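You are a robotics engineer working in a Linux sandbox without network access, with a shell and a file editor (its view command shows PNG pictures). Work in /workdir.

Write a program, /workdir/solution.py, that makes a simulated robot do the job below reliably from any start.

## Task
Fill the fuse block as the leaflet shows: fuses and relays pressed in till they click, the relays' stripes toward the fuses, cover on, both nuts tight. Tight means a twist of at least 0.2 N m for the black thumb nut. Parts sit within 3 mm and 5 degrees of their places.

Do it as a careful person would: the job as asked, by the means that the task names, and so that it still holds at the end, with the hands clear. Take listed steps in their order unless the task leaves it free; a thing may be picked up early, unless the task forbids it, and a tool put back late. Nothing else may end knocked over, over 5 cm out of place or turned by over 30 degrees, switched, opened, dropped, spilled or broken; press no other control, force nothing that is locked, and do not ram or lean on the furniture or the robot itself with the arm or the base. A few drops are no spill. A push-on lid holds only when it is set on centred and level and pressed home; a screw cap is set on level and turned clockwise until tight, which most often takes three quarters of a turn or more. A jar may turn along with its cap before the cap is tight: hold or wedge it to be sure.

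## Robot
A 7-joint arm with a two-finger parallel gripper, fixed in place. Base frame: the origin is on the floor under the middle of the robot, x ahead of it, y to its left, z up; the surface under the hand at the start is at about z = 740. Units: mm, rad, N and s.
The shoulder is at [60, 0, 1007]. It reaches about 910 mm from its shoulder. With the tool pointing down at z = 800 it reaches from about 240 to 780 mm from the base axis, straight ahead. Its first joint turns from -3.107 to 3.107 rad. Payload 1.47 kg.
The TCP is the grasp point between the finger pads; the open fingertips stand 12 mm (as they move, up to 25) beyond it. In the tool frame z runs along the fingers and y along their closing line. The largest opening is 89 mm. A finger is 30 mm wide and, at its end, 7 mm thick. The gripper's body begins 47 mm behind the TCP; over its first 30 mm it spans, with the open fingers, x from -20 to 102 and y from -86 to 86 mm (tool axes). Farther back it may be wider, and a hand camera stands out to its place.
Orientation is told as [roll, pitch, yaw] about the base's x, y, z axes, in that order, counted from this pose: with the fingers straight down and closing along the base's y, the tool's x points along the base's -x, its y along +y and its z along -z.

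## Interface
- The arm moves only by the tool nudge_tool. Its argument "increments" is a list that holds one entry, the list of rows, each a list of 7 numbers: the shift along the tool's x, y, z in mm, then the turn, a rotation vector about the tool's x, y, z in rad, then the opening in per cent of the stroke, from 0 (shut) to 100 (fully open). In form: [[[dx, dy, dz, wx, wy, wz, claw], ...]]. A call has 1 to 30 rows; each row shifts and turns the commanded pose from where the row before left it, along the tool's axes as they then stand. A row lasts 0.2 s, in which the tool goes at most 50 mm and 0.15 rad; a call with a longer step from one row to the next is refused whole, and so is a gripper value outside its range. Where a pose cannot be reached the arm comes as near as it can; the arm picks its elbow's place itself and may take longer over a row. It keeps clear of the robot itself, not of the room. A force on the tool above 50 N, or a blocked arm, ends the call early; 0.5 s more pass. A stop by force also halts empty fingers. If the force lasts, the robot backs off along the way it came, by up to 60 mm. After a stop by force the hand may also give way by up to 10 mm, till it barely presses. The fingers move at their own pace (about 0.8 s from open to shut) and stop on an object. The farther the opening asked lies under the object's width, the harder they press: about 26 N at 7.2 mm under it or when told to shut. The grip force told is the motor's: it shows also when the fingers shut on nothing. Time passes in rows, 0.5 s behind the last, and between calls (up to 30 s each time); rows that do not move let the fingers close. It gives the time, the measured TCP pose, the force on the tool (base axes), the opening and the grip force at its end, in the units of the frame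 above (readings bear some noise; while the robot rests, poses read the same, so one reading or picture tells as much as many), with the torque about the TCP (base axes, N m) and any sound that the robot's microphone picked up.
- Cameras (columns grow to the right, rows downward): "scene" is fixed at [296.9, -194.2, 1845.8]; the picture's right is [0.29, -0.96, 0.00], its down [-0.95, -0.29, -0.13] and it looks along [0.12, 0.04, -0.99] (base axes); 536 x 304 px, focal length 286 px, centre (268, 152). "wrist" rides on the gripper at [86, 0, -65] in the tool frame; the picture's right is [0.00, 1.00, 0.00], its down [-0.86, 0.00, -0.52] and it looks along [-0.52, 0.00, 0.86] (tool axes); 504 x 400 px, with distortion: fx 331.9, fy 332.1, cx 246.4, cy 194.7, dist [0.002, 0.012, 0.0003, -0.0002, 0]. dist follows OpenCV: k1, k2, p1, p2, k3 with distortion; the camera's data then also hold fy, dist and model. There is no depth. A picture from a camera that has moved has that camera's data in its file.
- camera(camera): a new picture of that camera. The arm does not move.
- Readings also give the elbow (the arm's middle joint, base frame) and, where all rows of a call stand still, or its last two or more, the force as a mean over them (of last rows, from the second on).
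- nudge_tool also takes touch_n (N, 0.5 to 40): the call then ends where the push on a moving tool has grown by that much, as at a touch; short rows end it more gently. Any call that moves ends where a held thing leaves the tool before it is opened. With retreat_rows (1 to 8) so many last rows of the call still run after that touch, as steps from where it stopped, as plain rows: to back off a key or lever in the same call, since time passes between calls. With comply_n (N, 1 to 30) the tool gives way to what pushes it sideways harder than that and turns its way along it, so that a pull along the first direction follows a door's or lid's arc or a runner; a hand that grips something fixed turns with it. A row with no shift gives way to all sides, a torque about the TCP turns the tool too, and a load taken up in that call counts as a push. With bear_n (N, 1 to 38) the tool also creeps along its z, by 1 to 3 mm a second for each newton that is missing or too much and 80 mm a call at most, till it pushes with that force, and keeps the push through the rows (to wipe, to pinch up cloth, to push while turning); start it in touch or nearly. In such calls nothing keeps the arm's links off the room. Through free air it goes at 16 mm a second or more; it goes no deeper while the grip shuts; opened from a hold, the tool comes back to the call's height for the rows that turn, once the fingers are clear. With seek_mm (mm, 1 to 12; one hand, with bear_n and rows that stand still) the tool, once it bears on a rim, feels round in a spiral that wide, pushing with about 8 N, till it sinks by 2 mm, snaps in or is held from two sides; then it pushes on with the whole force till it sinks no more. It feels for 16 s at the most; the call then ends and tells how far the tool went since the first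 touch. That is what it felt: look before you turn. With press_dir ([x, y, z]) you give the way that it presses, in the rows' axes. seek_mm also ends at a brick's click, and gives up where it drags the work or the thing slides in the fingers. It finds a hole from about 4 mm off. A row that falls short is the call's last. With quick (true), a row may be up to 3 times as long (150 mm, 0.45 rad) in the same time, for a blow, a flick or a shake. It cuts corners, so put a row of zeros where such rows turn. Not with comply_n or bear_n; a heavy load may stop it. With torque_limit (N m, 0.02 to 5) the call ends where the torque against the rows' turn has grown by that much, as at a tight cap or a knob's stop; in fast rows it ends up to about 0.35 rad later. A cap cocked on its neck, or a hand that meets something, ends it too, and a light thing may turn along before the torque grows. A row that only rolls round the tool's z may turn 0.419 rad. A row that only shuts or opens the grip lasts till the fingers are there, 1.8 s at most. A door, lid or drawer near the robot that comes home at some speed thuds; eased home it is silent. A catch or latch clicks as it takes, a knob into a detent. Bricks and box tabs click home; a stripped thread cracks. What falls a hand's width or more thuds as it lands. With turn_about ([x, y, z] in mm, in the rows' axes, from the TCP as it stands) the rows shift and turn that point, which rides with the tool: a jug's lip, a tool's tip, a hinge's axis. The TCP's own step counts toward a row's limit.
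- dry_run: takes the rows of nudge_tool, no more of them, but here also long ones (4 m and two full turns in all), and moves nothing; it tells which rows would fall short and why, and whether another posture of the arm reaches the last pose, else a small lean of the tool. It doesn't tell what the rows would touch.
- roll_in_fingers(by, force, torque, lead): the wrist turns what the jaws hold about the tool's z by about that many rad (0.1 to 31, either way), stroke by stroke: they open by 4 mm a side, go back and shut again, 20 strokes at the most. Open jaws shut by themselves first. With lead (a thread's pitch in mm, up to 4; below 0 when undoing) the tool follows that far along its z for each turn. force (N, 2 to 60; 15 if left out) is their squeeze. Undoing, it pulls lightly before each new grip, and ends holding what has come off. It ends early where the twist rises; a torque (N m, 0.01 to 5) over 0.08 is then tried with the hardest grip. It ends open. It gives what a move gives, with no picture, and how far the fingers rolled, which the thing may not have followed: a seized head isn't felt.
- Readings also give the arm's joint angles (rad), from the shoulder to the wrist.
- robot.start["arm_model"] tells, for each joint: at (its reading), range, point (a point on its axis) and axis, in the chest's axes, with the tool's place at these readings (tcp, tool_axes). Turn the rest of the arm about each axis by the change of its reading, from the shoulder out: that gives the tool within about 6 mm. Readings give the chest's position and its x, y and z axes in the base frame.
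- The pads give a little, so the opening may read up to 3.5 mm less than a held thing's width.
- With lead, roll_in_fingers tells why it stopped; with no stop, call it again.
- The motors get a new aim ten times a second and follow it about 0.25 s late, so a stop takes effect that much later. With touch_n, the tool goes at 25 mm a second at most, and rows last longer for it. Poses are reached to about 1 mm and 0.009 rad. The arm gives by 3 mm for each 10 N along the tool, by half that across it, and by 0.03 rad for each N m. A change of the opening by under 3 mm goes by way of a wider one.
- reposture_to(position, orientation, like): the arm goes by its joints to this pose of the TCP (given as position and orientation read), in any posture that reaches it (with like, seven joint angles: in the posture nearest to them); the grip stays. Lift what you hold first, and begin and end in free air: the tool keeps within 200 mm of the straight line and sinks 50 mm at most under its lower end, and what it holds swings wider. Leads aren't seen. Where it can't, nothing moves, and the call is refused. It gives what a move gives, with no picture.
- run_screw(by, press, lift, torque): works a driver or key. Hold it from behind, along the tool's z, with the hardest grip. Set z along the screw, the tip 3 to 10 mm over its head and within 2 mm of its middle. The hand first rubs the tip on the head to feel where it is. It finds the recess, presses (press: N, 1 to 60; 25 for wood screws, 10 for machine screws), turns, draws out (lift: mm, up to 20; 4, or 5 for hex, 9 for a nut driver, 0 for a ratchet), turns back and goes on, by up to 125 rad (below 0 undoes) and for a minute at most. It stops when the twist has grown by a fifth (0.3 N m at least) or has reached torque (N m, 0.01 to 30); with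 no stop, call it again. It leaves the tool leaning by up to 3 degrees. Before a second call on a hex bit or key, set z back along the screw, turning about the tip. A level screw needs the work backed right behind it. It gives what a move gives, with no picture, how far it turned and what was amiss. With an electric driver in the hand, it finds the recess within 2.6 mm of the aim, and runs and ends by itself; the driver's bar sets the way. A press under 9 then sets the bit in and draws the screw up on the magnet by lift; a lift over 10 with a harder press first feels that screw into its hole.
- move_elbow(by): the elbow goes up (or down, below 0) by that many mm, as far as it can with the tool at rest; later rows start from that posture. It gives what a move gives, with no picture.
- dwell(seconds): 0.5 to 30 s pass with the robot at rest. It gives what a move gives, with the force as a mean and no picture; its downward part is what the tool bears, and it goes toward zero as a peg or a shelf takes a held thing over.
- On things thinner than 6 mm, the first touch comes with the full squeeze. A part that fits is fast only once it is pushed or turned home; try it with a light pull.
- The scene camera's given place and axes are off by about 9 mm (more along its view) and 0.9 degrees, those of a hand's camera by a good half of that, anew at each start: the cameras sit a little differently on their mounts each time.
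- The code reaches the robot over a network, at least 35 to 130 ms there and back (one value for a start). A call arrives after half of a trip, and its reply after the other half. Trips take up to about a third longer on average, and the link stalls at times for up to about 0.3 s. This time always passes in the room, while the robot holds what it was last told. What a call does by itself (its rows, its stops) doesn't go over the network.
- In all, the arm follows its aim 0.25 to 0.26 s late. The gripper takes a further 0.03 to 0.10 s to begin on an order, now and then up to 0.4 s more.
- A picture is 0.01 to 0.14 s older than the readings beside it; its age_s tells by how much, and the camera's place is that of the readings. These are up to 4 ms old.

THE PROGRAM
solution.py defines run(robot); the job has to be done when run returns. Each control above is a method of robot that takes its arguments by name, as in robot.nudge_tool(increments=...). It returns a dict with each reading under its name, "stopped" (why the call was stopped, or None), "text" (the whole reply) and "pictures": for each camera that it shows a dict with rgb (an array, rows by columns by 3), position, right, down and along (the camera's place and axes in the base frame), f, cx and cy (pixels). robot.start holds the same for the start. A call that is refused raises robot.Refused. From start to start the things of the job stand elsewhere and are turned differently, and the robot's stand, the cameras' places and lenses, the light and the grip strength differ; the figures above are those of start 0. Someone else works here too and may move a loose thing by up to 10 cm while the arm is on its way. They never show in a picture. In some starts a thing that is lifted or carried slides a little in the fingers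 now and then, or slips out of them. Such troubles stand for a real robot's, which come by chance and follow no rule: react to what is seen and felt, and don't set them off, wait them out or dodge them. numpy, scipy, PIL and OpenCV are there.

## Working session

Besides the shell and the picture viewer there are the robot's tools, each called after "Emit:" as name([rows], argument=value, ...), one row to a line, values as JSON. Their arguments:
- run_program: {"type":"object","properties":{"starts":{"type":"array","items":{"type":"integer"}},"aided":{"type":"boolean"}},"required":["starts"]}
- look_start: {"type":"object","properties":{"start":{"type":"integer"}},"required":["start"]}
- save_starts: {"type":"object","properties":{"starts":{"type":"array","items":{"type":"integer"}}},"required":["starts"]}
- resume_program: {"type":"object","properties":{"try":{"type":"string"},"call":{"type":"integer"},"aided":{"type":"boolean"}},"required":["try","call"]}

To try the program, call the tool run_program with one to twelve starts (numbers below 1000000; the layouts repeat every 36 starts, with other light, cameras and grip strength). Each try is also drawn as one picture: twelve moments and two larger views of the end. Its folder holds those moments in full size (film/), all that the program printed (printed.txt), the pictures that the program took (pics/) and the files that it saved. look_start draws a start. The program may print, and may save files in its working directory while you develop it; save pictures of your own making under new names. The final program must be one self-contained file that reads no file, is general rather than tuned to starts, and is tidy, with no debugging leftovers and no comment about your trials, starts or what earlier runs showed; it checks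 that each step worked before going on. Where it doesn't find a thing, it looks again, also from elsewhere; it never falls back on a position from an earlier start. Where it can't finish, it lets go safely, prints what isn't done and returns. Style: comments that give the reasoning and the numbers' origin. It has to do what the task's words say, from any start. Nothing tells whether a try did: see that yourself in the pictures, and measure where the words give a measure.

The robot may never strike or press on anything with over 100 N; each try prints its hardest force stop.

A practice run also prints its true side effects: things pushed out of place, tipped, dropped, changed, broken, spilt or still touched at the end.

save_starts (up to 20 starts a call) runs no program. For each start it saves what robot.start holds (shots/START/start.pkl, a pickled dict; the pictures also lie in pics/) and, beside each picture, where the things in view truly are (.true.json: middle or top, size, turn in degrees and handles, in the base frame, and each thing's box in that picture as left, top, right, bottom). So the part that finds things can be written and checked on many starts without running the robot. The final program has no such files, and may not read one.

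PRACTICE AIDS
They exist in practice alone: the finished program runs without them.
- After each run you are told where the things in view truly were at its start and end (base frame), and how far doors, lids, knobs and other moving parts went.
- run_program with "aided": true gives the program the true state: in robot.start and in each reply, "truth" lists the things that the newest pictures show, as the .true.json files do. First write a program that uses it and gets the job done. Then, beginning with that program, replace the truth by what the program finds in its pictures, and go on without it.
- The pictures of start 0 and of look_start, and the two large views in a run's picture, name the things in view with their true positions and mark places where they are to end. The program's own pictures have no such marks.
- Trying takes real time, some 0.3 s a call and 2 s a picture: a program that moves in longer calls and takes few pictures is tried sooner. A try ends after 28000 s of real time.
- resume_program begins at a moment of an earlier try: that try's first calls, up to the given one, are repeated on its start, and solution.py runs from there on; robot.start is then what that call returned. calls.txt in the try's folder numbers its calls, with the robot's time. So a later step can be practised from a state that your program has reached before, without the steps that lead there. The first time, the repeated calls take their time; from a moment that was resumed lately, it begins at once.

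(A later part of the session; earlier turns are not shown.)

```bash
cd /workdir && cat src/50_fix.py src/52_paint.py src/54_find.py
```

```text
# ---------------------------------------------------------------- finding the block and the holder

def match_fixture(fixture, view, frame, reach, turns, cell):
    patch, seen = view.from_above(view.light, frame, np.add(reach, fixture.half), cell)
    if seen.mean() < 0.1:
        return 0.0, frame
    patch = np.where(seen, patch, np.median(patch[seen]))
    # Opening wipes out the white lettering, closing then fills the openings in:
    # the difference keeps them alone, free of grain and shade.
    letters, widest = (np.ones((2 * int(size / cell / 2) + 1,) * 2, np.uint8)
                       for size in (6, fixture.openings[:, 2:4].min(1).max() + 8))
    face = cv2.morphologyEx(cv2.morphologyEx(patch, cv2.MORPH_OPEN, letters), cv2.MORPH_CLOSE, widest)
    return match(np.clip(patch - face, -0.8, 0), fixture.template(cell), frame, cell, turns, halves=True)


def search_fixture(fixture, view, table):
    """Looks for a fixture anywhere in an overview, turned any way."""
    z = table + fixture.height
    frame = Pose(view.on_plane(view.centre, z))
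    _, pose = match_fixture(fixture, view, frame, 420 - np.array(fixture.half), np.radians(np.arange(0, 360, 3)), 2.5)
    return match_fixture(fixture, view, pose, 30, np.radians(np.arange(-3, 3.1, 0.5)), 1.5)


def calibrate(views, poses):
    """Solves for the camera's seat on the hand together with the fixtures' poses: with
    the wrong seat, views from different sides disagree. Returns the seat, the poses,
    the table's height and the median miss in pixels."""
    fixtures = list(poses)

    def unpack(x):
        mount = Pose(x[:3], rot(x[3:6] / 300))
        for view in views:
            view.remount(mount)
        return mount, {f: flat(*(poses[f].p + [*x[7 + 3 * k:9 + 3 * k], x[6]]),
                               bearing(poses[f].R[:, 0]) + x[9 + 3 * k] / 100) for k, f in enumerate(fixtures)}

    def misses(x, marks):
        placed = unpack(x)[1]
        return np.concatenate([((view.project(placed[f](points)) - pixels) * normals).sum(1)
                               for view, f, points, pixels, normals in marks] + [x / 20])

    x = np.zeros(7 + 3 * len(fixtures))
    for reach in (None, 2.5, 1.5):  # first the whole pattern, then each rim by itself
        marks = []
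        for (f, pose), view in itertools.product(unpack(x)[1].items(), views):
            points, tangents, inward = f.rims()
            shown = view.sample(view.clear, view.project(pose(points))) > 0.99
            if reach is None and shown.mean() > 0.7:
                score, matched = match_fixture(f, view, pose, 18, np.radians(np.arange(-3, 3.1, 0.5)), 1.0)
                if score > 0.45:
                    some = points[shown][::8]
                    marks += [(view, f, some, view.project(matched(some)), way) for way in np.eye(2)]
            elif reach and shown.any():
                pixels, normals, strength = view.find_edges(pose(points), tangents @ pose.R.T, inward @ pose.R.T,
                                                            reach, view.image.mean(2))
                good = shown & (strength > 10)
                marks.append((view, f, points[good], pixels[good], normals[good]))
        fit = least_squares(misses, x, args=(marks,), loss="cauchy", f_scale=0.5 if reach else 2.0)
        x = fit.x
    mount, placed = unpack(x)
    return mount, placed, placed[BLOCK].p[2] - BLOCK.height, np.median(np.abs(fit.fun))


def mat_tint(views, block, table):
    """The mat's colour: it is most of what lies round the block."""
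    patches = [view.from_above(view.tint, Pose([*block.p[:2], table]), (300, 300), 6) for view in views]
    return np.median(np.concatenate([patch[seen] for patch, seen in patches]), 0)


def find_leaflet(views, block, table, mat):
    """The leaflet's A-frame (420 wide, 193 deep, 265 high) and the wall that it stands
    before, as boxes. It is found by its front foot: bright card with mat on three sides."""
    frame = Pose([*block((200, 0, 0))[:2], table], block.R)
    total, count = 0.0, 0.0
    for view in views:
        card = np.clip(2 * np.linalg.norm(view.tint - mat, axis=2) / np.linalg.norm(mat) - 0.5, 0, 1)
        patch, seen = view.from_above((card * (view.light > np.median(view.light))).astype(np.float32), frame, (220, 520), 2)
        total, count = total + patch * seen, count + seen
    template = np.zeros((25, 241), np.float32)
    template[12:, 15:-15] = 1
    score, foot = match(total / np.maximum(count, 1), template, frame, 2, np.radians(np.arange(-30, 31)))
    slope = np.arctan2(193 / 2, 265)
    card = Boxes([(50, 0, 132)], [(4, 213, 142)], rot(slope * EY)[None])
    return score, (card + Boxes.spanning((96, 200, -213, 213, 0, 268), (230, 330, -900, 900, 0, 1200))).at(foot)


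def block_grey(views, block):
    """The colour of the block's top in this light; the margins beside the pockets are bare."""
    points = block([(x, y, 0) for x in (-47, 47) for y in range(-100, 101, 10)])
    seen = [view.sample(view.image, view.project(points))[view.sample(view.clear, view.project(points)) > 0.99]
            for view in views]
    return np.median(np.concatenate(seen), 0)


# ---------------------------------------------------------------- colours

# Each surface in shade, in plain light, lit by the mat and in glare, with the block's top as (100, 100, 100).
TONES = {
    "green": [(13, 38, 23), (48, 114, 63), (52, 82, 62), (115, 152, 115)],
    "yellow": [(75, 62, 10), (200, 162, 22), (82, 82, 55), (190, 172, 110)],
    "red": [(60, 17, 15), (162, 42, 35), (65, 48, 46), (168, 100, 92)],
    "orange": [(75, 36, 16), (198, 92, 28), (75, 58, 47), (192, 128, 95)],
    "blue": [(10, 21, 35), (38, 72, 135), (48, 64, 82), (100, 114, 155)],
    "black": [(9, 12, 12), (26, 26, 25), (40, 48, 47), (94, 92, 90)],
    "white": [(70, 76, 70), (105, 108, 98), (178, 173, 159), (224, 222, 207)],
    "grey": [(36, 41, 41), (55, 56, 55), (108, 107, 108)],
    "brass": [(120, 95, 40), (205, 160, 55), (235, 225, 150), (225, 222, 200)],
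    "metal": [(40, 43, 40), (155, 152, 142), (245, 243, 233)],
    "mat": [(44, 60, 56), (70, 96, 91), (86, 116, 111), (114, 140, 133)],
    "wood": [(62, 52, 36), (150, 115, 70), (175, 142, 100)],
    "housing": [(9, 11, 11), (22, 25, 25), (50, 54, 53), (115, 115, 115)],
    "clamp": [(25, 35, 44), (57, 70, 85), (108, 112, 118)],
}
PAINTS = ("green", "yellow", "red", "orange", "blue", "black", "white")


class Palette:
    """Tells how much a pixel's colour speaks for a paint, from -1 to 1."""

    BINS = (64, 64, 28)

    def __init__(self, grey):
        self.gain = (100 / grey).astype(np.float32)
        random = np.random.default_rng(0)
        often = {}
        for name, tones in TONES.items():
            mixed = random.dirichlet([0.4] * len(tones), 40000) @ tones * random.lognormal(0, 0.1, (40000, 1))
            counts = np.bincount(self.bins(mixed), minlength=np.prod(self.BINS)).reshape(self.BINS)
            often[name] = gaussian_filter(counts / 40000, (0.9, 0.9, 0.6)).ravel().astype(np.float32)
        # What else a pixel may show depends on what stands behind: mat, block or holder.
        grounds = [0.5 * often["mat"], 0.2 * often["mat"] + often["housing"] + often["metal"] + 0.3 * often["clamp"],
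                   0.2 * often["mat"] + often["wood"]]
        loose = 0.1 * sum(often[name] for name in PAINTS)
        self.odds = {name: np.concatenate([(own - ground - loose - 1e-6) / (own + ground + loose + 3e-6)
                                           for ground in grounds])
                     for name, own in often.items()}
        self.odds["mat"] = np.tile(2 * often["mat"] / (often["mat"] + loose + 1e-5) - 1, 3)

    def bins(self, rgb):
        """Two axes of colour, scaled by the strongest channel, and one of brightness."""
        r, g, b = np.moveaxis(rgb, -1, 0)
        scale = 40 / (np.maximum(np.maximum(r, g), b) + 10)
        axes = (r - (g + b) / 2) * scale + 30, 0.866 * (g - b) * scale + 30, 8 * np.log((r + g + b + 30) / 30)
        return np.ravel_multi_index([axis.astype(int) for axis in axes], self.BINS, mode="clip")


class Clues:
    """A view read for loose things, given what is known to be there."""

    def __init__(self, view, bench):
        self.view, self.odds = view, bench.palette.odds
        block, holder = (view.depth_of(f.boxes.at(pose).grown(0.7)) for f, pose in bench.fixtures.items())
        ground = np.where(holder < block, 2, block < np.inf)
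        colours = cv2.GaussianBlur(view.image, (0, 0), 0.6) * bench.palette.gain
        self.bins = (bench.palette.bins(colours) + ground * np.prod(Palette.BINS)).astype(np.int32)
        self.depth = np.minimum(block, holder)
        self.open = view.clear > 0.5
        self.set_aside(bench.furniture[:2].grown(3))  # the leaflet shows pictures of the parts

    def set_aside(self, boxes):
        self.open &= self.view.cover(boxes) == 0

    def read(self, points):
        """The colour bins at the points, and which of the points are in plain sight."""
        pixels, depth = self.view.locate(points)
        rows, columns = (np.clip(pixels[..., k] + 0.5, 0, self.bins.shape[1 - k] - 1).astype(int) for k in (1, 0))
        return self.bins[rows, columns], self.open[rows, columns] & (depth < self.depth[rows, columns] + 1)


# ---------------------------------------------------------------- finding the loose things

CUBE_TURNS = Rotation.create_group("O").as_matrix()  # the 24 ways to lay a box


def support(shape, paint, p, R, clues):
    """How well each of many poses fits the colours: their sum, in which a view that shows
    the whole body in its paint counts about 1, and the number of views that show the body."""
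    marks = [(paint, shape.core, 1.0), *shape.marks]
    points = np.concatenate([mark[1] for mark in marks]) @ R.transpose(0, 2, 1) + p[:, None]
    cuts = np.cumsum([len(mark[1]) for mark in marks])[:-1]
    faces = 2 / shape.half / (1 / shape.half).sum()  # the faces' areas against the mean silhouette
    total, shown = np.zeros(len(p)), np.zeros(len(p))
    for clue in clues:
        bins, seen = (np.split(a, cuts, axis=1) for a in clue.read(points))
        eye = ((clue.view.eye - p)[:, None] @ R)[:, 0]
        odds = clue.odds[paint][bins[0]]
        for (tone, places, weight), own, free in zip(shape.marks, bins[1:], seen[1:]):
            odds = np.maximum(odds, 0.6 * clue.odds[tone][bins[0]] - 0.3)  # a mark may be in front of the body
            enter, leave = shape.body.passage(0, places, eye[:, None] - places)
            # Seen against the body, a mark only counts as far as it differs from the paint.
            telling = clue.odds[tone][own] - (enter < leave) * np.maximum(clue.odds[paint][own], 0)
            total += weight * (np.maximum(telling, -1) * (free & ((enter > leave) | (leave < 0)))).mean(1)
        # Of two poses that stay inside the paint, the one that covers more of it is the likelier.
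        total += (odds * seen[0]).mean(1) * (1 if shape.turned else np.abs(unit(eye)) @ faces)
        shown += seen[0].mean(1)
    return total, shown


def merit(shape, paint, p, R, clues, ground):
    """The support, bearing in mind that nothing reaches into the `ground` or floats above it.
    Legs may stand in slots."""
    core, corners = (points @ R.transpose(0, 2, 1) + p[:, None] for points in (shape.core, shape.corners))
    buried = (core[..., 2] < ground.under(core)).mean(1)
    sunk = np.maximum(ground.z.min() - corners[..., 2].min(1), 0)
    floating = np.clip((corners[..., 2] - ground.under(corners)).min(1), 0, 12)
    return support(shape, paint, p, R, clues)[0] - len(clues) * (buried + 0.04 * sunk + 0.004 * floating)


def best_pose(shape, paint, near, clues, ground, level, random):
    """A random search for the pose of most merit, `level` on the ground or anyhow. Each way
    to lie first finds its own place; then the better ones breed, by ever smaller steps."""
    turns = CUBE_TURNS if shape in (FUSE, RELAY) else np.eye(3)[None]
    count = 144 if level else 480
    R = turns[np.arange(count) % len(turns)]
    R = rot(np.outer(np.linspace(0, np.pi, count), EZ) + (not level) * random.normal(0, 0.3, (count, 3))) @ R
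    p, merits = np.tile(near, (count, 1)), np.full(count, -np.inf)
    new_p, new_R = p.copy(), R.copy()
    for step, spread in enumerate(np.geomspace(6, 0.4, 20 if level else 30)):
        if level:
            new_p[:, 2] = ground.under(new_p) + 1 - (shape.corners @ new_R[:, 2].T).min(0)
        new = merit(shape, paint, new_p, new_R, clues, ground)
        better = new > merits
        p[better], R[better], merits[better] = new_p[better], new_R[better], new[better]
        if step > 6:
            order = np.argsort(-merits)
            best, worst = order[random.integers(0, int(count * spread / 12) + 2, count // 3)], order[-(count // 3):]
            p[worst], R[worst], merits[worst] = p[best], R[best], merits[best]
        shifts, twists = random.normal(0, spread, (2, count, 3)) * (random.random((2, count, 1)) < 0.75)
        new_p = p + 0.7 * shifts
        new_R = rot(1.3 * twists * (EZ if level else 1) / np.abs(shape.corners).max()) @ R
        if step > 6:
            new_R[::4] = new_R[::4] @ turns[random.integers(0, len(turns), count // 4)]
    return Pose(p[merits.argmax()], R[merits.argmax()])


def fit_edges(shape, pose, sights, slack, reaches=(2.5, 1.5, 1.0)):
    """Moves a shape till its edges lie on the pictures' edges. sights: views, each with a test of which
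    points it shows; slack: how far each coordinate may plausibly go (mm, in the outer axes; turns at
    20 mm); reaches: how far to look for an edge (mm). Returns the pose and the share of edges met."""
    def placed(x):
        return pose.nudged(x * slack / (1, 1, 1, 20, 20, 20))

    def misses(x, marks):
        at = placed(x)
        return np.concatenate([((view.project(at(points)) - pixels) * normals).sum(1) * weights
                               for view, points, pixels, normals, weights in marks] + [0.5 * x])

    x = np.zeros(6)
    for reach in reaches:
        at, marks, count = placed(x), [], 0
        for view, shows in sights:
            points, tangents, outward, weights = shape.outline(at.inv()(view.eye))
            scale = view.focal[0] / np.linalg.norm(view.eye - at.p)
            pixels, normals, strength = view.find_edges(at(points), tangents @ at.R.T, outward @ at.R.T,
                                                        max(1.5, reach * scale))
            shown = shows(at(points))
            good = shown & (strength > 7)
            count += shown.sum()
            marks.append((view, points[good], pixels[good], normals[good], weights[good]))
        fit = least_squares(misses, x, args=(marks,), loss="cauchy", f_scale=0.5, xtol=1e-4, ftol=1e-4)
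        x = fit.x
    return placed(x), (np.abs(fit.fun[:-6]) < 0.9).sum() / max(count, 1)


def levelled(R):
    """The nearest way to lie with one axis plumb, and the angle to it."""
    k = np.abs(R[2]).argmax()
    turn = np.cross(R[:, k] * np.sign(R[2, k]), EZ)
    return rot(unit(turn) * np.arcsin(np.linalg.norm(turn))) @ R, np.arcsin(np.linalg.norm(turn))


class Finder:
    """Reads a few views together, and brings the bench's list of things up to date."""

    def __init__(self, views, bench):
        self.bench, self.random = bench, np.random.default_rng(len(views))
        self.clues = [Clues(view, bench) for view in views]
        self.ground = Relief(bench.fixed().grown(-1), bench.table - 1, bench.fixtures[BLOCK].p, 450, 1)

    def facing(self, point):
        """The views that show a place, nearest first."""
        around = point + grid((-10, 10), (-10, 10), (0, 8))
        clues = [clue for clue in self.clues if clue.read(around)[1].mean() > 0.2]
        return sorted(clues, key=lambda clue: np.linalg.norm(clue.view.eye - point))[:7]

    def judge(self, thing):
        """The mean support that a thing has, and from how many views."""
        total, shown = support(thing.shape, thing.paint, *stacked([thing.pose]), self.facing(thing.pose.p))
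        return total[0] / max(shown[0], 0.1), shown[0]

    def sharpen(self, thing, clues):
        """Fits a thing to the edges. It is taken to lie level if that fits about as well."""
        shape, table = thing.shape, self.bench.table
        sights = [(clue.view, lambda points, clue=clue: clue.read(points)[1]) for clue in clues]
        lean = 3.0 * (shape in (FUSE, RELAY))
        thing.pose, thing.grade = fit_edges(shape, thing.pose, sights, np.array([2, 2, 2, lean, lean, 3]))
        R, angle = levelled(thing.pose.R)
        if angle < 0.12:
            height = thing.pose.p[2] + (shape.corners @ R[2]).min() - table
            resting = abs(height) < 1.5
            pose, grade = fit_edges(shape, Pose(thing.pose.p - resting * height * EZ, R), sights,
                                    np.array([2, 2, 0 if resting else 2, 0, 0, 3]), (1.0,))
            if grade > thing.grade - 0.05 or angle < 0.04:
                thing.pose, thing.grade = pose, grade
        if lean:  # the edges alone don't tell which way round it is
            R = thing.pose.R @ CUBE_TURNS[np.abs(np.abs(CUBE_TURNS) @ shape.half - shape.half).max(1) < 1]
            thing.pose.R = R[merit(shape, thing.paint, np.tile(thing.pose.p, (len(R), 1)), R, clues, self.ground).argmax()]

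    def explain(self, shape, paint, near, tries, guess=None):
        """The thing of this kind that fits best at a place, or None. True fits meet
        0.7 or more of the edges, false ones 0.6 at most or they lack the colour."""
        clues, found = self.facing(near), []
        for attempt in range(-(guess is not None), tries if shape in (FUSE, RELAY) else 1):
            if len(clues) < 2:
                break
            thing = Thing(shape, paint, guess if attempt < 0 else best_pose(
                shape, paint, near, clues, self.ground, attempt == 0, self.random))
            if self.judge(thing)[0] < 0.25:
                if attempt > 0:
                    break
                continue
            self.sharpen(thing, clues)
            backing, shown = self.judge(thing)
            if thing.grade > 0.55 and backing > 0.3 and thing.grade + 0.5 * backing > 0.95 and shown > 1.3 + 0.4 * (len(self.clues) > 4):
                found.append((thing.grade + 0.5 * backing, thing))
                if thing.grade > 0.78:
                    break
        return max(found, key=lambda entry: entry[0], default=(0, None))[1]

    def votes(self, cells, tones):
        """For each tone, how far the views agree on it at each cell."""
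        sums, count = np.zeros((len(tones),) + cells.shape[:-1]), 0
        for clue in self.clues:
            bins, seen = clue.read(cells)
            count = count + seen
            for tone, total in zip(tones, sums):
                total[seen] += clue.odds[tone][bins[seen]]
        return np.where(count > 1, sums / (count + 0.3), -0.3)

    def seeds(self, cells):
        """For each paint, the middles of small patches of it, best first."""
        seeds, paints = {}, {paint for _, paint in KIT}
        for paint, vote in zip(paints, self.votes(cells, paints)):
            near, wide = gaussian_filter(vote, (1, 1, 0)), gaussian_filter(vote, (6, 6, 0))
            score = near - 0.7 * wide
            peak = (near > 0.1) & (near > wide + 0.4) & (score == maximum_filter(score, (7, 7, 9)))
            seeds[paint] = cells[peak][np.argsort(-score[peak])]
        return seeds

    def bare(self, middle, reach):
        """The places with plain mat for 40 mm all round."""
        cells = self.bench.cells(middle, reach, [0], 8.0)[:, :, 0]
        mat = self.votes(cells, ["mat"])[0] > 0.4
        return cells[distance_transform_edt(np.pad(mat, 1))[1:-1, 1:-1] >= 5]

    def claim(self, thing):
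        for clue in self.clues:
            clue.set_aside(thing.boxes.grown(0.7))

    def update(self, middle, reach, focus=None):
        """Forgets the things that are no longer where they were, fits the one in `focus` anew and
        searches a rectangle of the table for others. Returns the things that were placed now."""
        bench, fresh = self.bench, []
        for thing in [thing for thing in bench.things if thing is not focus]:
            backing, shown = (1, 0) if thing.fitted else self.judge(thing)
            if shown > 0.8 and backing < 0.15:
                bench.things.remove(thing)
            else:
                self.claim(thing)

        def add(thing):
            if thing:
                fresh.append(thing)
                bench.things.append(thing)
                self.claim(thing)

        if focus in bench.things:
            bench.things.remove(focus)
            add(self.explain(*focus.kind, focus.pose.p, 4, focus.pose))
        cells = bench.cells(middle, reach, (5, 14, 25, 37, 50))
        seeds = self.seeds(cells)
        for kind, count in KIT.items():  # large things first, so that no small one is seen in them
            for seed in seeds[kind[1]]:
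                short = len(bench.loose(kind, fitted=True)) < count
                if self.votes(seed + grid((-3, 3), (-3, 3), [0]), [kind[1]]).mean() > 0:
                    add(self.explain(*kind, seed, 4 if short else 1))
            # One too many: the one that was not seen now has been moved here.
            for thing in sorted(bench.loose(kind), key=lambda thing: thing.grade if thing in fresh else 0.75):
                if len(bench.loose(kind, fitted=True)) > count:
                    bench.things.remove(thing)
        return [thing for thing in fresh if thing in bench.things]
```

```bash
cd /workdir && cat src/60_move.py src/70_plan.py src/80_job.py
```

```text
# ---------------------------------------------------------------- moving about and looking

class Bench:
    """What is known to stand where."""

    def __init__(self, shoulder):
        self.table = 740.0  # from the robot's description; calibrate() corrects it
        self.mount = Pose()
        self.fixtures = {}
        self.things = []
        self.bare = np.zeros((0, 3))  # places with nothing but mat round them
        self.shoulder = shoulder
        x, y, z = shoulder
        self.column = Boxes.spanning((x - 65, x + 65, y - 65, y + 65, 0, z + 60))
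        # Until the leaflet is found, anything as tall as it may stand anywhere.
        self.furniture = Boxes.spanning((-2000, 2000, -2000, 2000, 0, self.table + 270))

    def loose(self, kind, fitted=False):
        return [thing for thing in self.things if thing.kind == kind and (fitted or not thing.fitted)]

    def cells(self, middle, reach, heights, spacing=4.0):
        """A grid over a rectangle of the table that is square with the block."""
        ticks = [np.arange(-r, r + 1, spacing) for r in reach]
        frame = Pose([*middle[:2], self.table], self.fixtures[BLOCK].R)
        return frame(grid(*ticks, heights)).reshape(len(ticks[0]), len(ticks[1]), -1, 3)

    def fixed(self):
        return sum((fixture.boxes.at(pose) for fixture, pose in self.fixtures.items()), Boxes())

    def obstacles(self, without=None):
        boxes = self.column + self.furniture + self.fixed()
        for thing in self.things:
            if thing is not without:
                boxes = boxes + thing.boxes
        return boxes

    def airspace(self, margin):
        """The floor for travel. A loose thing may have been moved anywhere: the tallest is 46 mm high."""
        return Relief(self.obstacles().grown(margin), self.table + 46 + margin / 2, self.shoulder, 1100, 4)


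class Pilot:
    """Takes the hand through free air, and to places to look from."""

    MARGIN = 12  # mm; the arm's model is good to 6
    LIFTS = (0, 20, 45, 75, 110, 160, 220)

    def __init__(self, arm, bench):
        self.arm, self.bench, self.kin = arm, bench, arm.kin

    def links_clear(self, q):
        floor = Boxes.spanning((-2000, 2000, -2000, 2000, 0, self.bench.table))
        return self.kin.link_clearance(q, self.bench.obstacles() + floor) > 5

    def go(self, target, load=Boxes(), posture=None):
        """Straight up, across by the joints and straight down, no higher than need be,
        so that a part that slips out falls only a little. load: in the tool frame."""
        arm, kin = self.arm, self.kin
        relief = self.bench.airspace(self.MARGIN)
        points = np.concatenate([hand_points(round(arm.gap), 14), load.skin(10)])
        if posture is None:
            posture = kin.solve([target])[0][0]

        def above(pose, q):
            postures, miss = kin.refine([pose.shifted(h * EZ) for h in self.LIFTS], [q] * len(self.LIFTS))
            free = relief.clears(points, *kin.forward(postures)[:2])
            return [(h, q) for h, q, ok in zip(self.LIFTS, postures, free & (miss < 1)) if ok]

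        def passable(route):
            q = np.concatenate([np.linspace(a, b, int(np.abs(b - a).max() / 0.06) + 2) for a, b in zip(route, route[1:])])
            return relief.clears(points, *kin.forward(q)[:2]).all() and self.links_clear(q).all()

        def perch(q):  # drawn in and high, on the bearing of q
            return np.array([bearing(kin.pose(q).p - kin.shoulder), -0.4, 0, 1.9, 0, 1.4, q[6]])

        ends = sorted(itertools.product(above(arm.pose, arm.q), above(target, posture)),
                      key=lambda pair: max(pair[0][0], pair[1][0]) + 0.3 * (pair[0][0] + pair[1][0]))
        routes = [(up, down, [a, b]) for (up, a), (down, b) in ends]
        routes += [(up, down, [a, perch(a), perch(b), b]) for (up, a), (down, b) in ends[::-1][:6]]
        for up, down, route in routes:
            if passable(route):
                break
        else:
            raise Trouble("no free way there")
        if up:
            arm.move(arm.pose.shifted(up * EZ), rest=0)
        for a, b in zip(route, route[1:]):
            # Short legs keep the robot's own path close to the one that was checked.
            legs = int(np.max(np.abs(b - a) / (1.0, 0.8, 1.0, 0.8, 1.3, 1.0, 2.2))) + 1
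            for q in np.linspace(a, b, legs + 1)[1:]:
                arm.swing(q)
        if down and not arm.move(target, pace=25, rest=0):
            raise Trouble("the hand was held up on its way down")

    def picture(self):
        self.arm.move(rest=2)  # the picture is older than the readings: stand still for it
        picture = self.arm.robot.camera(camera="wrist")["pictures"]["wrist"]
        return View(picture, self.arm.pose, self.arm.gap, self.bench.mount)

    def look(self, point, distance, slant, earlier=(), spin=0.0):
        """A picture with `point` in its middle, from about `slant` off the vertical and from
        another side than the earlier ones; `spin` also asks for another turn of the camera."""
        outward = bearing(point - self.kin.shoulder)
        cameras, costs = [], []
        for lean, count in ((0, 1), (0.3, 6), (0.55, 8), (0.8, 8)):
            for side, turn in itertools.product(np.arange(count) * 2 * np.pi / count, np.arange(-3, 4) * 0.7):
                along = -np.cos(lean) * EZ + np.sin(lean) * heading(outward + side)
                right = unit(np.cross(along, heading(outward + turn)))
                cameras.append(Pose(point - distance * along, np.transpose([right, np.cross(along, right), along])))
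                costs.append(4 * abs(lean - slant) + 0.3 * abs(turn))
        tools = [camera @ CAMERA.inv() for camera in cameras]
        relief = self.bench.airspace(self.MARGIN + 2)
        free = np.flatnonzero(relief.clears(hand_points(round(self.arm.gap), 14), *stacked(tools)))
        if not len(free):
            raise Trouble("nowhere to look from")
        q, cost = self.kin.solve([tools[k] for k in free])
        cost += np.where(self.links_clear(q), 0, np.inf) + 0.25 * np.abs(q - self.arm.q).max(1)
        near = point + np.array([(10, 0, 0), (-10, 0, 0), (0, 10, 0), (0, -10, 0)])
        screens = self.bench.obstacles()
        screens = screens[screens.distances(point[None])[:, 0] > 4]
        for row, k in enumerate(free):
            cost[row] += costs[k] + 3 * screens.near(point, 150).hide(near, cameras[k].p).mean()
            for view in earlier:
                apart = np.linalg.norm(unit(view.eye - point) + cameras[k].R[:, 2])
                cost[row] += 3 * np.exp(-(apart / 0.5) ** 2) + spin * np.exp(-view.camera.angle_to(cameras[k]) ** 2)
        for row in np.argsort(cost)[:4]:
            if np.isfinite(cost[row]):
                try:
                    self.go(tools[free[row]], posture=q[row])
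                    return self.picture()
                except Trouble:
                    continue
        raise Trouble("nowhere to look from")


# ---------------------------------------------------------------- planning a move

PLAY = 3.5  # mm between each finger and a thing before it is taken and after it is let go


@functools.cache
def swept_hand(width, opening):
    """Points on all that the hand fills while it shuts from an opening onto a width,
    with 0.8 mm to spare at the fingers and 5 at the body, whose size is less certain."""
    g, tip = opening / 2, max(tip_length(width), tip_length(opening))
    blades = Boxes.spanning(*[(-15, 15, s * (width / 2 + 1.6), s * (g + 7), tip - 43, tip) for s in (1, -1)])
    backs = finger_boxes(opening)[[1, 2, 4, 5]]
    return np.concatenate([blades.grown(0.8).skin(3.6), backs.grown(0.8).skin(7), body_boxes(opening).grown(5).skin(15)])


def turn_between(a, b):
    return rot(unit(np.cross(a, b)) * np.arccos(np.clip(a @ b, -1, 1)))


class Grips:
    """The ways to take a thing by the two faces across one of its axes, with the fingers closing
    along `across`. If that is not quite the axis, the thing will turn to suit the pads."""

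    LEANS = np.radians([0, 12, 25, 38, 45, 52, 58])

    def __init__(self, thing, axis, across, play, ground, arm):
        shape, pose = thing.shape, thing.pose
        self.thing, self.ground, self.axis = thing, ground, axis
        self.skew = 0 if shape.turned else np.arccos(np.clip(abs(across @ pose.R[:, axis]), 0, 1))
        self.pose = Pose(pose.p, turn_between(pose.R[:, axis], across) @ pose.R)
        # Across z, one pad bears on the tips of the legs.
        low, high = -shape.foot if axis == 2 else -shape.half[axis], shape.half[axis]
        self.width = high - low
        self.middle = self.pose(np.eye(3)[axis] * (low + high) / 2)
        solid = shape.corners if axis == 2 else shape.corners[:8]
        reach = high if shape.turned else np.abs((pose(solid) - self.middle) @ across).max()
        self.opening = 2 * (reach + play)
        self.hand = swept_hand(round(self.width, 1), round(self.opening))
        self.hand_after = swept_hand(round(self.width, 1), round(self.width + 2 * PLAY))
        self.face = self.pose(grid(*[[0] if k == axis else np.arange(0.5 - h, h) for k, h in enumerate(shape.half)]))
        self.tips = self.pose(shape.boxes.c[1:] * (1, 1, 0) - shape.foot * EZ) if axis == 2 else None
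        self.up = unit(EZ - across[2] * across)
        others = np.delete(self.pose.R, axis, 1).T
        down = max(np.r_[others, -others], key=lambda v: -v[2])
        sideways = np.cross(across, self.up)
        rows = []
        for lean, flip, side in itertools.product(np.r_[self.LEANS, -self.LEANS[1:]], (1, -1),
                                                  (0, -6, 6) if shape.turned else range(-18, 19, 6)):
            y, z = flip * across, rot(lean * across) @ down
            # The fingertips start 6 mm past the thing's middle; what is in their way lifts them.
            rows.append((Pose(self.middle + side * sideways + (6 - tip_length(self.width)) * z,
                              np.transpose([np.cross(y, z), y, z])), abs(side) / 30 + (play < PLAY) + 3 * self.skew))
        self.p, self.R = stacked([row[0] for row in rows])
        self.p, self.cost = self.lifted(self.p, self.R), np.array([row[1] for row in rows])
        self.keep(self.area(self.p, self.R) > 15)
        self.q, awkward = arm.reach(self.p, self.R)
        self.cost += awkward
        self.keep(np.isfinite(awkward))

    def keep(self, which):
        for name in ("p", "R", "cost", "q"):
            if hasattr(self, name):
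                setattr(self, name, getattr(self, name)[which])

    def lifted(self, p, R):
        for _ in range(1 if self.up[2] > 0.999 else 3):
            p = p + np.outer(self.ground.rise(self.hand, p, R), self.up) / self.up[2]
        return p

    def area(self, p, R):
        """How many mm² of the thing's side a pad covers."""
        def under_pad(points):
            x, _, z = np.moveaxis((points - p[:, None]) @ R, -1, 0)
            return (np.abs(x) < 15) & (z < tip_length(self.width)) & (z > tip_length(self.width) - 35)

        area = under_pad(self.face).sum(1)
        return area if self.tips is None else area * (under_pad(self.tips).mean(1) > 0.7) / 2

    def toward(self, goal, ground, least, straight):
        """The better grips that also leave room for the hand with the thing at a goal."""
        carry = goal @ self.pose.inv()
        rows = np.flatnonzero(((carry.R @ self.R)[:, 2, 2] < (-0.999 if straight else -0.5)))
        p, R = self.p[rows], self.R[rows]
        p = self.lifted(p + np.outer(ground.rise(self.hand_after, carry(p), carry.R @ R), carry.R[2]), R)
        area = self.area(p, R)
        cost = np.where(area < least, np.inf, self.cost[rows] + 60 / (area + 1))
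        best = [k for k in np.argsort(cost)[:6] if np.isfinite(cost[k])]
        free = ground.rise(self.hand_after, carry(p[best]), carry.R @ R[best]) < 0.4
        return [Move(self, Pose(p[k], R[k]), self.q[rows[k]], goal, cost[k]) for k, ok in zip(best, free) if ok]


class Move:
    """One pick and place. held: the thing's pose in the tool frame; goal: where it is to go."""

    def __init__(self, grips, tool, posture, goal, cost):
        self.grips, self.tool, self.posture, self.goal, self.cost = grips, tool, posture, goal, cost
        self.thing, self.held = grips.thing, tool.inv() @ grips.pose
        self.purpose = self.end_posture = None

    @property
    def end(self):
        return self.goal @ self.held.inv()


class Planner:
    """A part goes into its place only when it is held straight from above. One that lies on its side is
    first stood up: taken with the hand leaning one way and set down with it leaning the other, a relay on
    its pins, a fuse in the holder. Where it lies badly for that, it is first moved to a bare spot."""

    def __init__(self, pilot, bench):
        self.pilot, self.bench, self.kin = pilot, bench, pilot.kin
        self.failed = []  # tool poses of picks that went wrong

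    def reach(self, p, R):
        """Postures for tool poses, and their awkwardness."""
        if not len(p):
            return np.zeros((0, 7)), np.zeros(0)
        q, awkward = self.kin.solve([Pose(*pose) for pose in zip(p, R)])
        return q, np.where(self.pilot.links_clear(q), awkward, np.inf)

    def ground(self, point, without, extra=Boxes()):
        return Relief(self.bench.obstacles(without) + extra, self.bench.table, point, 300, 0.8)

    def grips(self, thing, rough, moved=None):
        """`rough` ones leave in doubt how the thing sits in the fingers."""
        shape, R = thing.shape, thing.pose.R
        ground = self.ground(thing.pose.p, moved or thing, thing.boxes[1:] if shape is COVER else Boxes())
        if shape.turned:
            ways = [(0, heading(angle)) for angle in np.radians(np.arange(0, 180, 22.5))]
        else:
            axes = [k for k in ([1] if shape is COVER else range(2 + rough)) if abs(R[2, k]) < 0.6]
            ways = [(k, R[:, k]) for k in axes]
            ways += [(k, heading(bearing(R[:, k]) + skew)) for k in axes for skew in (-0.35, 0, 0.35)
                     if rough and shape is not COVER and (skew or abs(R[2, k]) > 0.05)]
        found = [Grips(thing, k, across, play, ground, self) for k, across in ways for play in (PLAY, 1.6)]
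        return [grips for grips in found if len(grips.p)]

    def choose(self, purpose, grips, goals, least, straight=False, moved=None):
        """The best of the moves to any of the goals, or None."""
        moves, grounds = [], {}
        for goal, way in itertools.product(goals, grips):
            place = tuple(goal.p[:2].round())
            if place not in grounds:
                grounds[place] = self.ground(goal.p, moved or way.thing)
            moves += way.toward(goal, grounds[place], least, straight)
        for move, q, awkward in zip(moves, *self.reach(*stacked([move.end for move in moves]))):
            move.purpose, move.end_posture = purpose, q
            move.cost += awkward + sum(1.5 * (np.linalg.norm(tool.p - move.tool.p) < 12 and tool.angle_to(move.tool) < 0.3)
                                       for tool in self.failed)
        return min((move for move in moves if np.isfinite(move.cost)), key=lambda move: move.cost, default=None)

    def spots(self, thing):
        """Bare places, roomy, in easy reach and near the thing; best first."""
        bench, cells = self.bench, self.bench.bare
        room = bench.obstacles(thing).distance(cells + 10 * EZ)
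        away = np.linalg.norm((cells - bench.shoulder)[:, :2], axis=1)
        cost = (np.maximum(90 - room, 0) / 25 + np.maximum(abs(away - 470) - 70, 0) / 40
                + np.linalg.norm(cells - thing.pose.p, axis=1) / 400)
        cost[room < np.linalg.norm(thing.shape.corners[:, :2], axis=1).max() + 22] = np.inf
        for _ in range(12):
            if not np.isfinite(cost).any():
                return
            spot = cells[cost.argmin()]
            cost[np.linalg.norm(cells - spot, axis=1) < 50] = np.inf
            yield spot

    def resting(self, shape, spot, R):
        return Pose(spot - EZ * (shape.corners @ R[2]).min(), R)

    def stand_up(self, thing, grips, moved=None):
        if thing.shape is FUSE:
            holder, others = self.bench.fixtures[HOLDER], self.bench.obstacles(moved or thing)
            # The blades go 9 of their 11.6 mm into the slots before the fingers let go.
            slots = [holder @ flat(x, y, FUSE.foot - 9, turn) for x, y in HOLDER_SLOTS[1:] for turn in (0, np.pi)]
            slots = [slot for slot in slots if others.distance(slot(FUSE.corners[1:8:2])).min() > 14]
            return self.choose("slot", grips, slots, 36, moved=moved)
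        for spot in self.spots(moved or thing):
            goals = [self.resting(thing.shape, spot, rot(turn * EZ)) for turn in np.arange(8) * np.pi / 4]
            if move := self.choose("table", grips, goals, 110, moved=moved):
                return move

    def shift(self, thing):
        """A move to a bare spot, the same side up, from where the thing can be stood up if it needs to be."""
        shape, grips = thing.shape, self.grips(thing, rough=True)
        R = levelled(thing.pose.R)[0]
        for spot in self.spots(thing) if grips else ():
            # Legs that point away from the robot let the hand lean in from the near side.
            outward = bearing(spot - self.bench.shoulder) - bearing(-R[:, 2])
            for turn in (0, 0.6, -0.6, 1.2, -1.2, 1.8, -1.8, 3.1):
                goal = self.resting(shape, spot, rot((outward + turn) * EZ) @ R)
                move = self.choose("table", grips, [goal], 22)
                then = Thing(*thing.kind, goal)
                if move and (abs(R[2, 2]) > 0.5 or self.stand_up(then, self.grips(then, False, thing), thing)):
                    return move

    def plan(self, thing, places):
        """The next move on a thing's way to one of its places, or None."""
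        grips = self.grips(thing, rough=False)
        move = self.choose("place", grips, places, 150, straight=True)
        if not move or move.cost > 4:
            standing = thing.shape is FUSE and thing.pose.R[2, 2] > 0.9
            move = move or (None if standing else self.stand_up(thing, grips))
        if not move or move.cost > 4:
            move = self.shift(thing) or move
        return move


def places_of(shape, number, block):
    """The poses that a thing may have at home. The heights were felt with the fingertips."""
    if shape is RELAY:
        return [block @ Pose((*RELAY_POCKETS[number], 6.1))]
    if shape is FUSE:
        return [block @ flat(*FUSE_POCKETS[number], 2.2, turn) for turn in (0, np.pi)]
    if shape is COVER:
        return [block @ flat(0, 0, 37, turn) for turn in (np.pi / 2, -np.pi / 2)]
    return [block @ flat(*STUDS[number], 38, turn) for turn in np.arange(8) * np.pi / 4]


# ---------------------------------------------------------------- the job

class Job:
    def __init__(self, robot):
        self.arm = Arm(robot)
        self.bench = Bench(self.arm.kin.shoulder)
        self.pilot = Pilot(self.arm, self.bench)

    def overview(self, way, lean):
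        """A picture from high above the bench, on a bearing from the shoulder."""
        tool = Pose(self.arm.kin.shoulder + 390 * heading(way) + 140 * EZ,
                    rot((way + np.pi) * EZ) @ rot(lean * EY) @ TOOL_DOWN)
        self.pilot.go(tool)
        return self.pilot.picture()

    def find_fixtures(self):
        """Finds the block, the holder and the leaflet, and calibrates the camera on them."""
        bench, views = self.bench, []
        found = {BLOCK: (0, None), HOLDER: (0, None)}

        def search(way, lean):
            views.append(self.overview(way, lean))
            for fixture in found:
                found[fixture] = max(found[fixture], search_fixture(fixture, views[-1], bench.table), key=lambda e: e[0])

        # A whole pattern correlates by 0.65 or more, anything else by 0.5 at most.
        sweep = [(way, lean) for lean in (0.75, 1.0, 0.5) for way in (-0.2, 0.5, -0.9, 1.2, -1.5)]
        while sweep and found[BLOCK][0] < 0.55:
            search(*sweep.pop(0))
        if found[BLOCK][0] < 0.45:
            raise Trouble("the fuse block was not found")
        way = bearing(found[BLOCK][1].p - self.arm.kin.shoulder)
        for side in (0.35, -0.35):
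            search(way + side, 0.95)
        while sweep and found[HOLDER][0] < 0.62:
            search(*sweep.pop(0))
        if found[HOLDER][0] < 0.45:
            raise Trouble("the parts holder was not found")
        bench.fixtures = {fixture: pose for fixture, (_, pose) in found.items()}
        bench.mat = mat_tint(views, bench.fixtures[BLOCK], bench.table)
        score, bench.furniture = find_leaflet(views, bench.fixtures[BLOCK], bench.table, bench.mat)
        # Loose things are not mapped yet: keep above the tallest of them.
        leaflet = bench.furniture
        bench.furniture = leaflet + Boxes.spanning((-2000, 2000, -2000, 2000, 0, bench.table + 55))
        close = []
        for fixture, pose in bench.fixtures.items():
            own = []
            for distance, slant in ((260, 0.55), (230, 0.55), (260, 0.8), (230, 0.55), (260, 0.3)):
                own.append(self.pilot.look(pose.p + EZ, distance, slant, own, spin=2.5))
            close += own
        bench.mount, bench.fixtures, bench.table, miss = calibrate(close, bench.fixtures)
        print("calibrated", score, bench.mount.p, rotvec(bench.mount.R) * 1000, bench.table, miss)
        for view in views:
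            view.remount(bench.mount)
        self.first_views = views + close
        self.leaflet = leaflet

    def survey(self):
        block, views = self.bench.fixtures[BLOCK], []
        for x, ys in ((-170, (-440, -220, 0, 220, 400)), (90, (400, 220, 0, -220, -440))):
            for y in ys:
                try:
                    views.append(self.pilot.look(block((x, y, -BLOCK.height + 5)), 340, 0.0))
                except Trouble as trouble:
                    print(trouble)
        return views
```

```bash
cd /workdir; cat build.sh ds.py tmp/pl.py dev.py exp.py fake.py
```

```text
#!/bin/bash
# build.sh [extra files]: concatenates src into solution.py
cd /workdir; cat src/*.py > core.py; cat src/*.py "$@" > solution.py; cat src/*.py dev.py > cdev.py
# survey datasets
import pickle, glob, numpy as np
import cdev as m
from cdev import *
RUNS={2:'runs/017_start2',**{k:f'runs/018_start{k}' for k in (0,4,7,14,15,16,26,30,34,35)}}
def dataset(k):
    run=RUNS[k]; mp,mR,fx,table,mat,n=pickle.load(open(run+'/cal.pkl','rb'))
    mount=Pose(mp,mR); L=load(run,mount)
    st=pickle.load(open(f'shots/{k}/start.pkl','rb'))
    b=Bench(Kinematics(st).shoulder); b.mount=mount; b.table=table; b.mat=mat
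    b.fixtures={BLOCK:Pose(*fx[0]),HOLDER:Pose(*fx[1])}
    views=[l[1] for l in L]
    b.furniture=find_leaflet(views[:n-10],b.fixtures[BLOCK],table,mat)[1]
    b.palette=Palette(block_grey(views[n-10:n],b.fixtures[BLOCK]))
    tr={}
    for l in L:
        for t in l[2] or []: tr[(t['name'],round(t['centre'][0]),round(t['centre'][1]))]=t
    return b,views,n,list(tr.values()),st
import sys; sys.path.insert(0,'/workdir')
from ds import *
from fake import Fake
import cdev
SH={s.name:s for s in (FUSE,RELAY,NUT,COVER)}
def setup(k):
    b,v,n,tr,st=dataset(k); F=Finder(v[n-10:],b); b.bare=F.bare(b.fixtures[BLOCK]((-60,-50,0)),(290,580))
    b.things=[Thing(SH[s],c,Pose(p,R)) for s,c,p,R in pickle.load(open(f'tmp/things{k}.pkl','rb'))]
    return b,Planner(Pilot(Arm(Fake(k,cdev)),b),b)
def tilt(T): return int(round(np.degrees(np.arccos(np.clip(-T.R[2,2],-1,1)))*(1 if T.R[2,0]>-.01 else -1)))
if __name__=='__main__':
  for k in eval(sys.argv[1]):
    b,P=setup(k); print('==',k,len(b.bare)); t0=time.time()
    jobs=[(RELAY,p,i) for i,p in enumerate(RELAY_PAINTS)]+[(FUSE,p,i) for i,p in enumerate(FUSE_PAINTS)]+[(COVER,'grey',0),(NUT,'black',0),(NUT,'black',1)]
    for sh,paint,i in jobs:
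        th=b.loose((sh,paint))[0]; out=[]; t=time.time(); d=np.linalg.norm((th.pose.p-b.shoulder)[:2])
        for step in range(5):
            mv=P.plan(th,places_of(sh,i,b.fixtures[BLOCK]))
            if not mv: out.append('NONE'); th.pose=places_of(sh,i,b.fixtures[BLOCK])[0]; break
            g=mv.grips; out.append('%s(ax%d%s%s %d>%d A%d c%.1f)'%(mv.purpose,g.axis,' skew%d'%np.degrees(g.skew) if g.skew>.01 else '',' tight' if g.opening<g.width+5 else '',tilt(mv.tool),tilt(mv.end),g.area(*stacked([mv.tool]))[0],mv.cost))
            th.pose=mv.goal.shifted(-2*EZ*(mv.purpose=='slot'))
            if mv.purpose=='place': break
        th.fitted=True
        if len(sys.argv)>2 or 'NONE' in out or len(out)>3 or 'tight' in str(out) or 'skew' in str(out) or 'ax2' in str(out): print('  %-12s d%d'%(th,d),*out,'%.0fs'%(time.time()-t))
    print('   time',round(time.time()-t0))

# ---- development helpers (not part of the final program)
import pickle, time
np.set_printoptions(suppress=True,precision=2,linewidth=200)
def down(yaw,pitch=0,roll=0): return rot(EZ*yaw)@rot([0,pitch,0])@rot([roll,0,0])@TOOL_DOWN
STD=('t','position','orientation','wrist_force','moment','finger_gap','finger_force','joint angles','text','pictures','truth','elbow','chest position','chest axes',"joints allow a turn about the tool's z of",'arm_model','mean force')
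def fb(a,tag=''):
    d=a.reply; x={k:str(v)[:130] for k,v in d.items() if k not in STD and v is not None and not k.startswith('stopped in')}
    print(tag,a.pose.p,'e',a.pose.p-a.aim.p,'F',a.force,'M',d['moment'],'g',d['finger_gap'],d['finger_force'],x or '')
LOG=[]
def snap(a,name,mount):
    d=a.robot.camera(camera='wrist'); P=d['pictures']['wrist']
    LOG.append((name,a.pose.p,a.pose.R,a.gap,P,d.get('truth'))); return View(P,a.pose,a.gap,mount)
def save(): pickle.dump(LOG,open('log.pkl','wb'))
def load(run,mount):
    return [(l[0],View(l[4],Pose(l[1],l[2]),l[3],mount),l[5]) for l in pickle.load(open(run+'/log.pkl','rb'))]
M0=Pose([0.293,-3.239,2.481],rot(np.array([-6.632,-2.175,0.744])/1000))
def hop(a,pose):
    q,c=a.kin.solve([pose]); assert np.isfinite(c[0]),'unreachable'
    n=int(np.abs(q[0]-a.q).max()/1.5)+1; q0=a.q.copy()
    for k in range(1,n+1): a.swing(q0+(q[0]-q0)*k/n)
    if np.abs(a.q-q[0]).max()>.1: print('posture differs',q[0],a.q)
def eye_pose(target,dist,R): return Pose(np.array(target)-R@(dist*CAMERA_ALONG+CAMERA.p),R)
def truth_pose(t):
    y=np.radians(t['yaw']); c=np.array(t['centre'])
    if 'fuse' in t['name']:
        z=heading(y); R=np.transpose([np.cross(EZ,z),EZ,z]); return FUSE,Pose(c+z*6.35,R)
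    if t['tilt']<10: return RELAY,flat(c[0],c[1],766.6,y+np.pi/2)
    z=heading(y-np.pi/2); return RELAY,Pose(c+z*6.3,np.transpose([np.cross(EZ,z),EZ,z]))
def draw(v,shape,pose,size=240,mm=70,col=(0,0,255)):
    u=v.project(pose.p); s=np.linalg.norm(v.eye-pose.p)/332*size/mm; M=np.array([[s,0,size/2-s*u[0]],[0,s,size/2-s*u[1]]],float)
    im=cv2.warpAffine(v.rgb[...,::-1],M,(size,size),flags=cv2.INTER_CUBIC)
    dot=lambda P,c: [cv2.circle(im,tuple((M@[*w,1]).round().astype(int).tolist()),1,c,-1) for w in v.project(pose(P))]
    eye=pose.inv()(v.eye); dot(shape.outline(eye)[0],col)
    for tone,P,_ in shape.marks: dot(P[~shape.body.hide(P,eye)],(255,0,255) if tone=='metal' else (0,255,0))
    return im
def look(a,p,dirs=((0,.3),(1.3,-.15),(-1.3,-.15)),dist=175,name='look'):
    vs=[]
    for yaw,pit in dirs:
        try: hop(a,eye_pose(p,dist,down(np.pi+yaw+bearing(np.array(p)-a.kin.shoulder),pit)))
        except AssertionError: continue
        a.move(rest=2); vs.append(snap(a,name,M0))
    return vs
def near_truth(robot,xy): return min(robot.start['truth'],key=lambda t:np.hypot(t['centre'][0]-xy[0],t['centre'][1]-xy[1]))
def say(a,tag): fb(a,tag); print('     ',a.reply['text'][-330:].replace('\n',' | ')) if VERB else 0
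VERB=0
def corner_grasp(t,az,cam_up=True,clear=1.0):
    z=np.array([0,-np.cos(t),-np.sin(t)]); up=np.array([0,np.sin(t),-np.cos(t)])
    E=np.array([0,-4.4+clear,az])+15*up
    x=up if cam_up else -up
    return Pose(E-z*tip_length(29),np.transpose([x,np.cross(z,x),z]))
def run(robot):
    T={}
    for name in ('nudge_tool','reposture_to','camera'):
        def wrap(f,name):
            def g(**k):
                t=time.time(); r=f(**k); e=T.setdefault(name,[0,0]); e[0]+=1; e[1]+=time.time()-t; return r
            return g
        setattr(robot,name,wrap(getattr(robot,name),name))
    old=Pilot.picture
    def picture(self):
        self.arm.move(rest=2); return snap(self.arm,'v',self.bench.mount)
    Pilot.picture=picture
    t=time.time(); j=Job(robot)
    try:
        j.find_fixtures(); j.survey()
    finally:
        save(); pickle.dump((j.bench.mount.p,j.bench.mount.R,[(p.p,p.R) for p in j.bench.fixtures.values()],j.bench.table,j.bench.mat,len(j.first_views)),open('cal.pkl','wb'))
    print(round(time.time()-t),{k:(v[0],round(v[1])) for k,v in T.items()})
# kinematic stand-in for smoke tests
import pickle, numpy as np
class Fake:
    class Refused(Exception): pass
    def __init__(s,k,m):
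        s.m=m; s.start=pickle.load(open(f'/workdir/shots/{k}/start.pkl','rb')); s.kin=m.Kinematics(s.start)
        s.q=np.array(s.start['joint angles']); s.pose=s.kin.pose(s.q); s.gap=89.; s.n=0; s.pics=0; s.width=0
    def reply(s):
        m=s.m; s.n+=1
        return {'position':s.pose.p,'orientation':m.Rotation.from_matrix(s.pose.R@m.TOOL_DOWN).as_euler('xyz'),'joint angles':s.q,'finger_gap':s.gap,'finger_force':0,'wrist_force':[0,0,0],'moment':[0,0,0],'stopped':None,'text':''}
    def nudge_tool(s,increments,**o):
        assert len(increments[0])<=30
        for r in increments[0]:
            assert np.linalg.norm(r[:3])<=50 and np.linalg.norm(r[3:6])<=.15
            s.pose=s.pose@s.m.Pose(r[:3],s.m.rot(r[3:6])); s.gap=max(s.width,r[6]*.89)
        q,e=s.kin.refine([s.pose],[s.q]); s.q=q[0]
        if e[0]>1: print('SHORT',e)
        return s.reply()
    def reposture_to(s,position,orientation,like):
        s.q=np.array(like); s.pose=s.kin.pose(s.q); return s.reply()
    def camera(s,camera):
        s.pics+=1; c=s.pose@s.m.CAMERA; P=dict(s.start['pictures']['wrist']); P.update(position=c.p,right=c.R[:,0],down=c.R[:,1],along=c.R[:,2])
        return dict(s.reply(),pictures={'wrist':P})
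```

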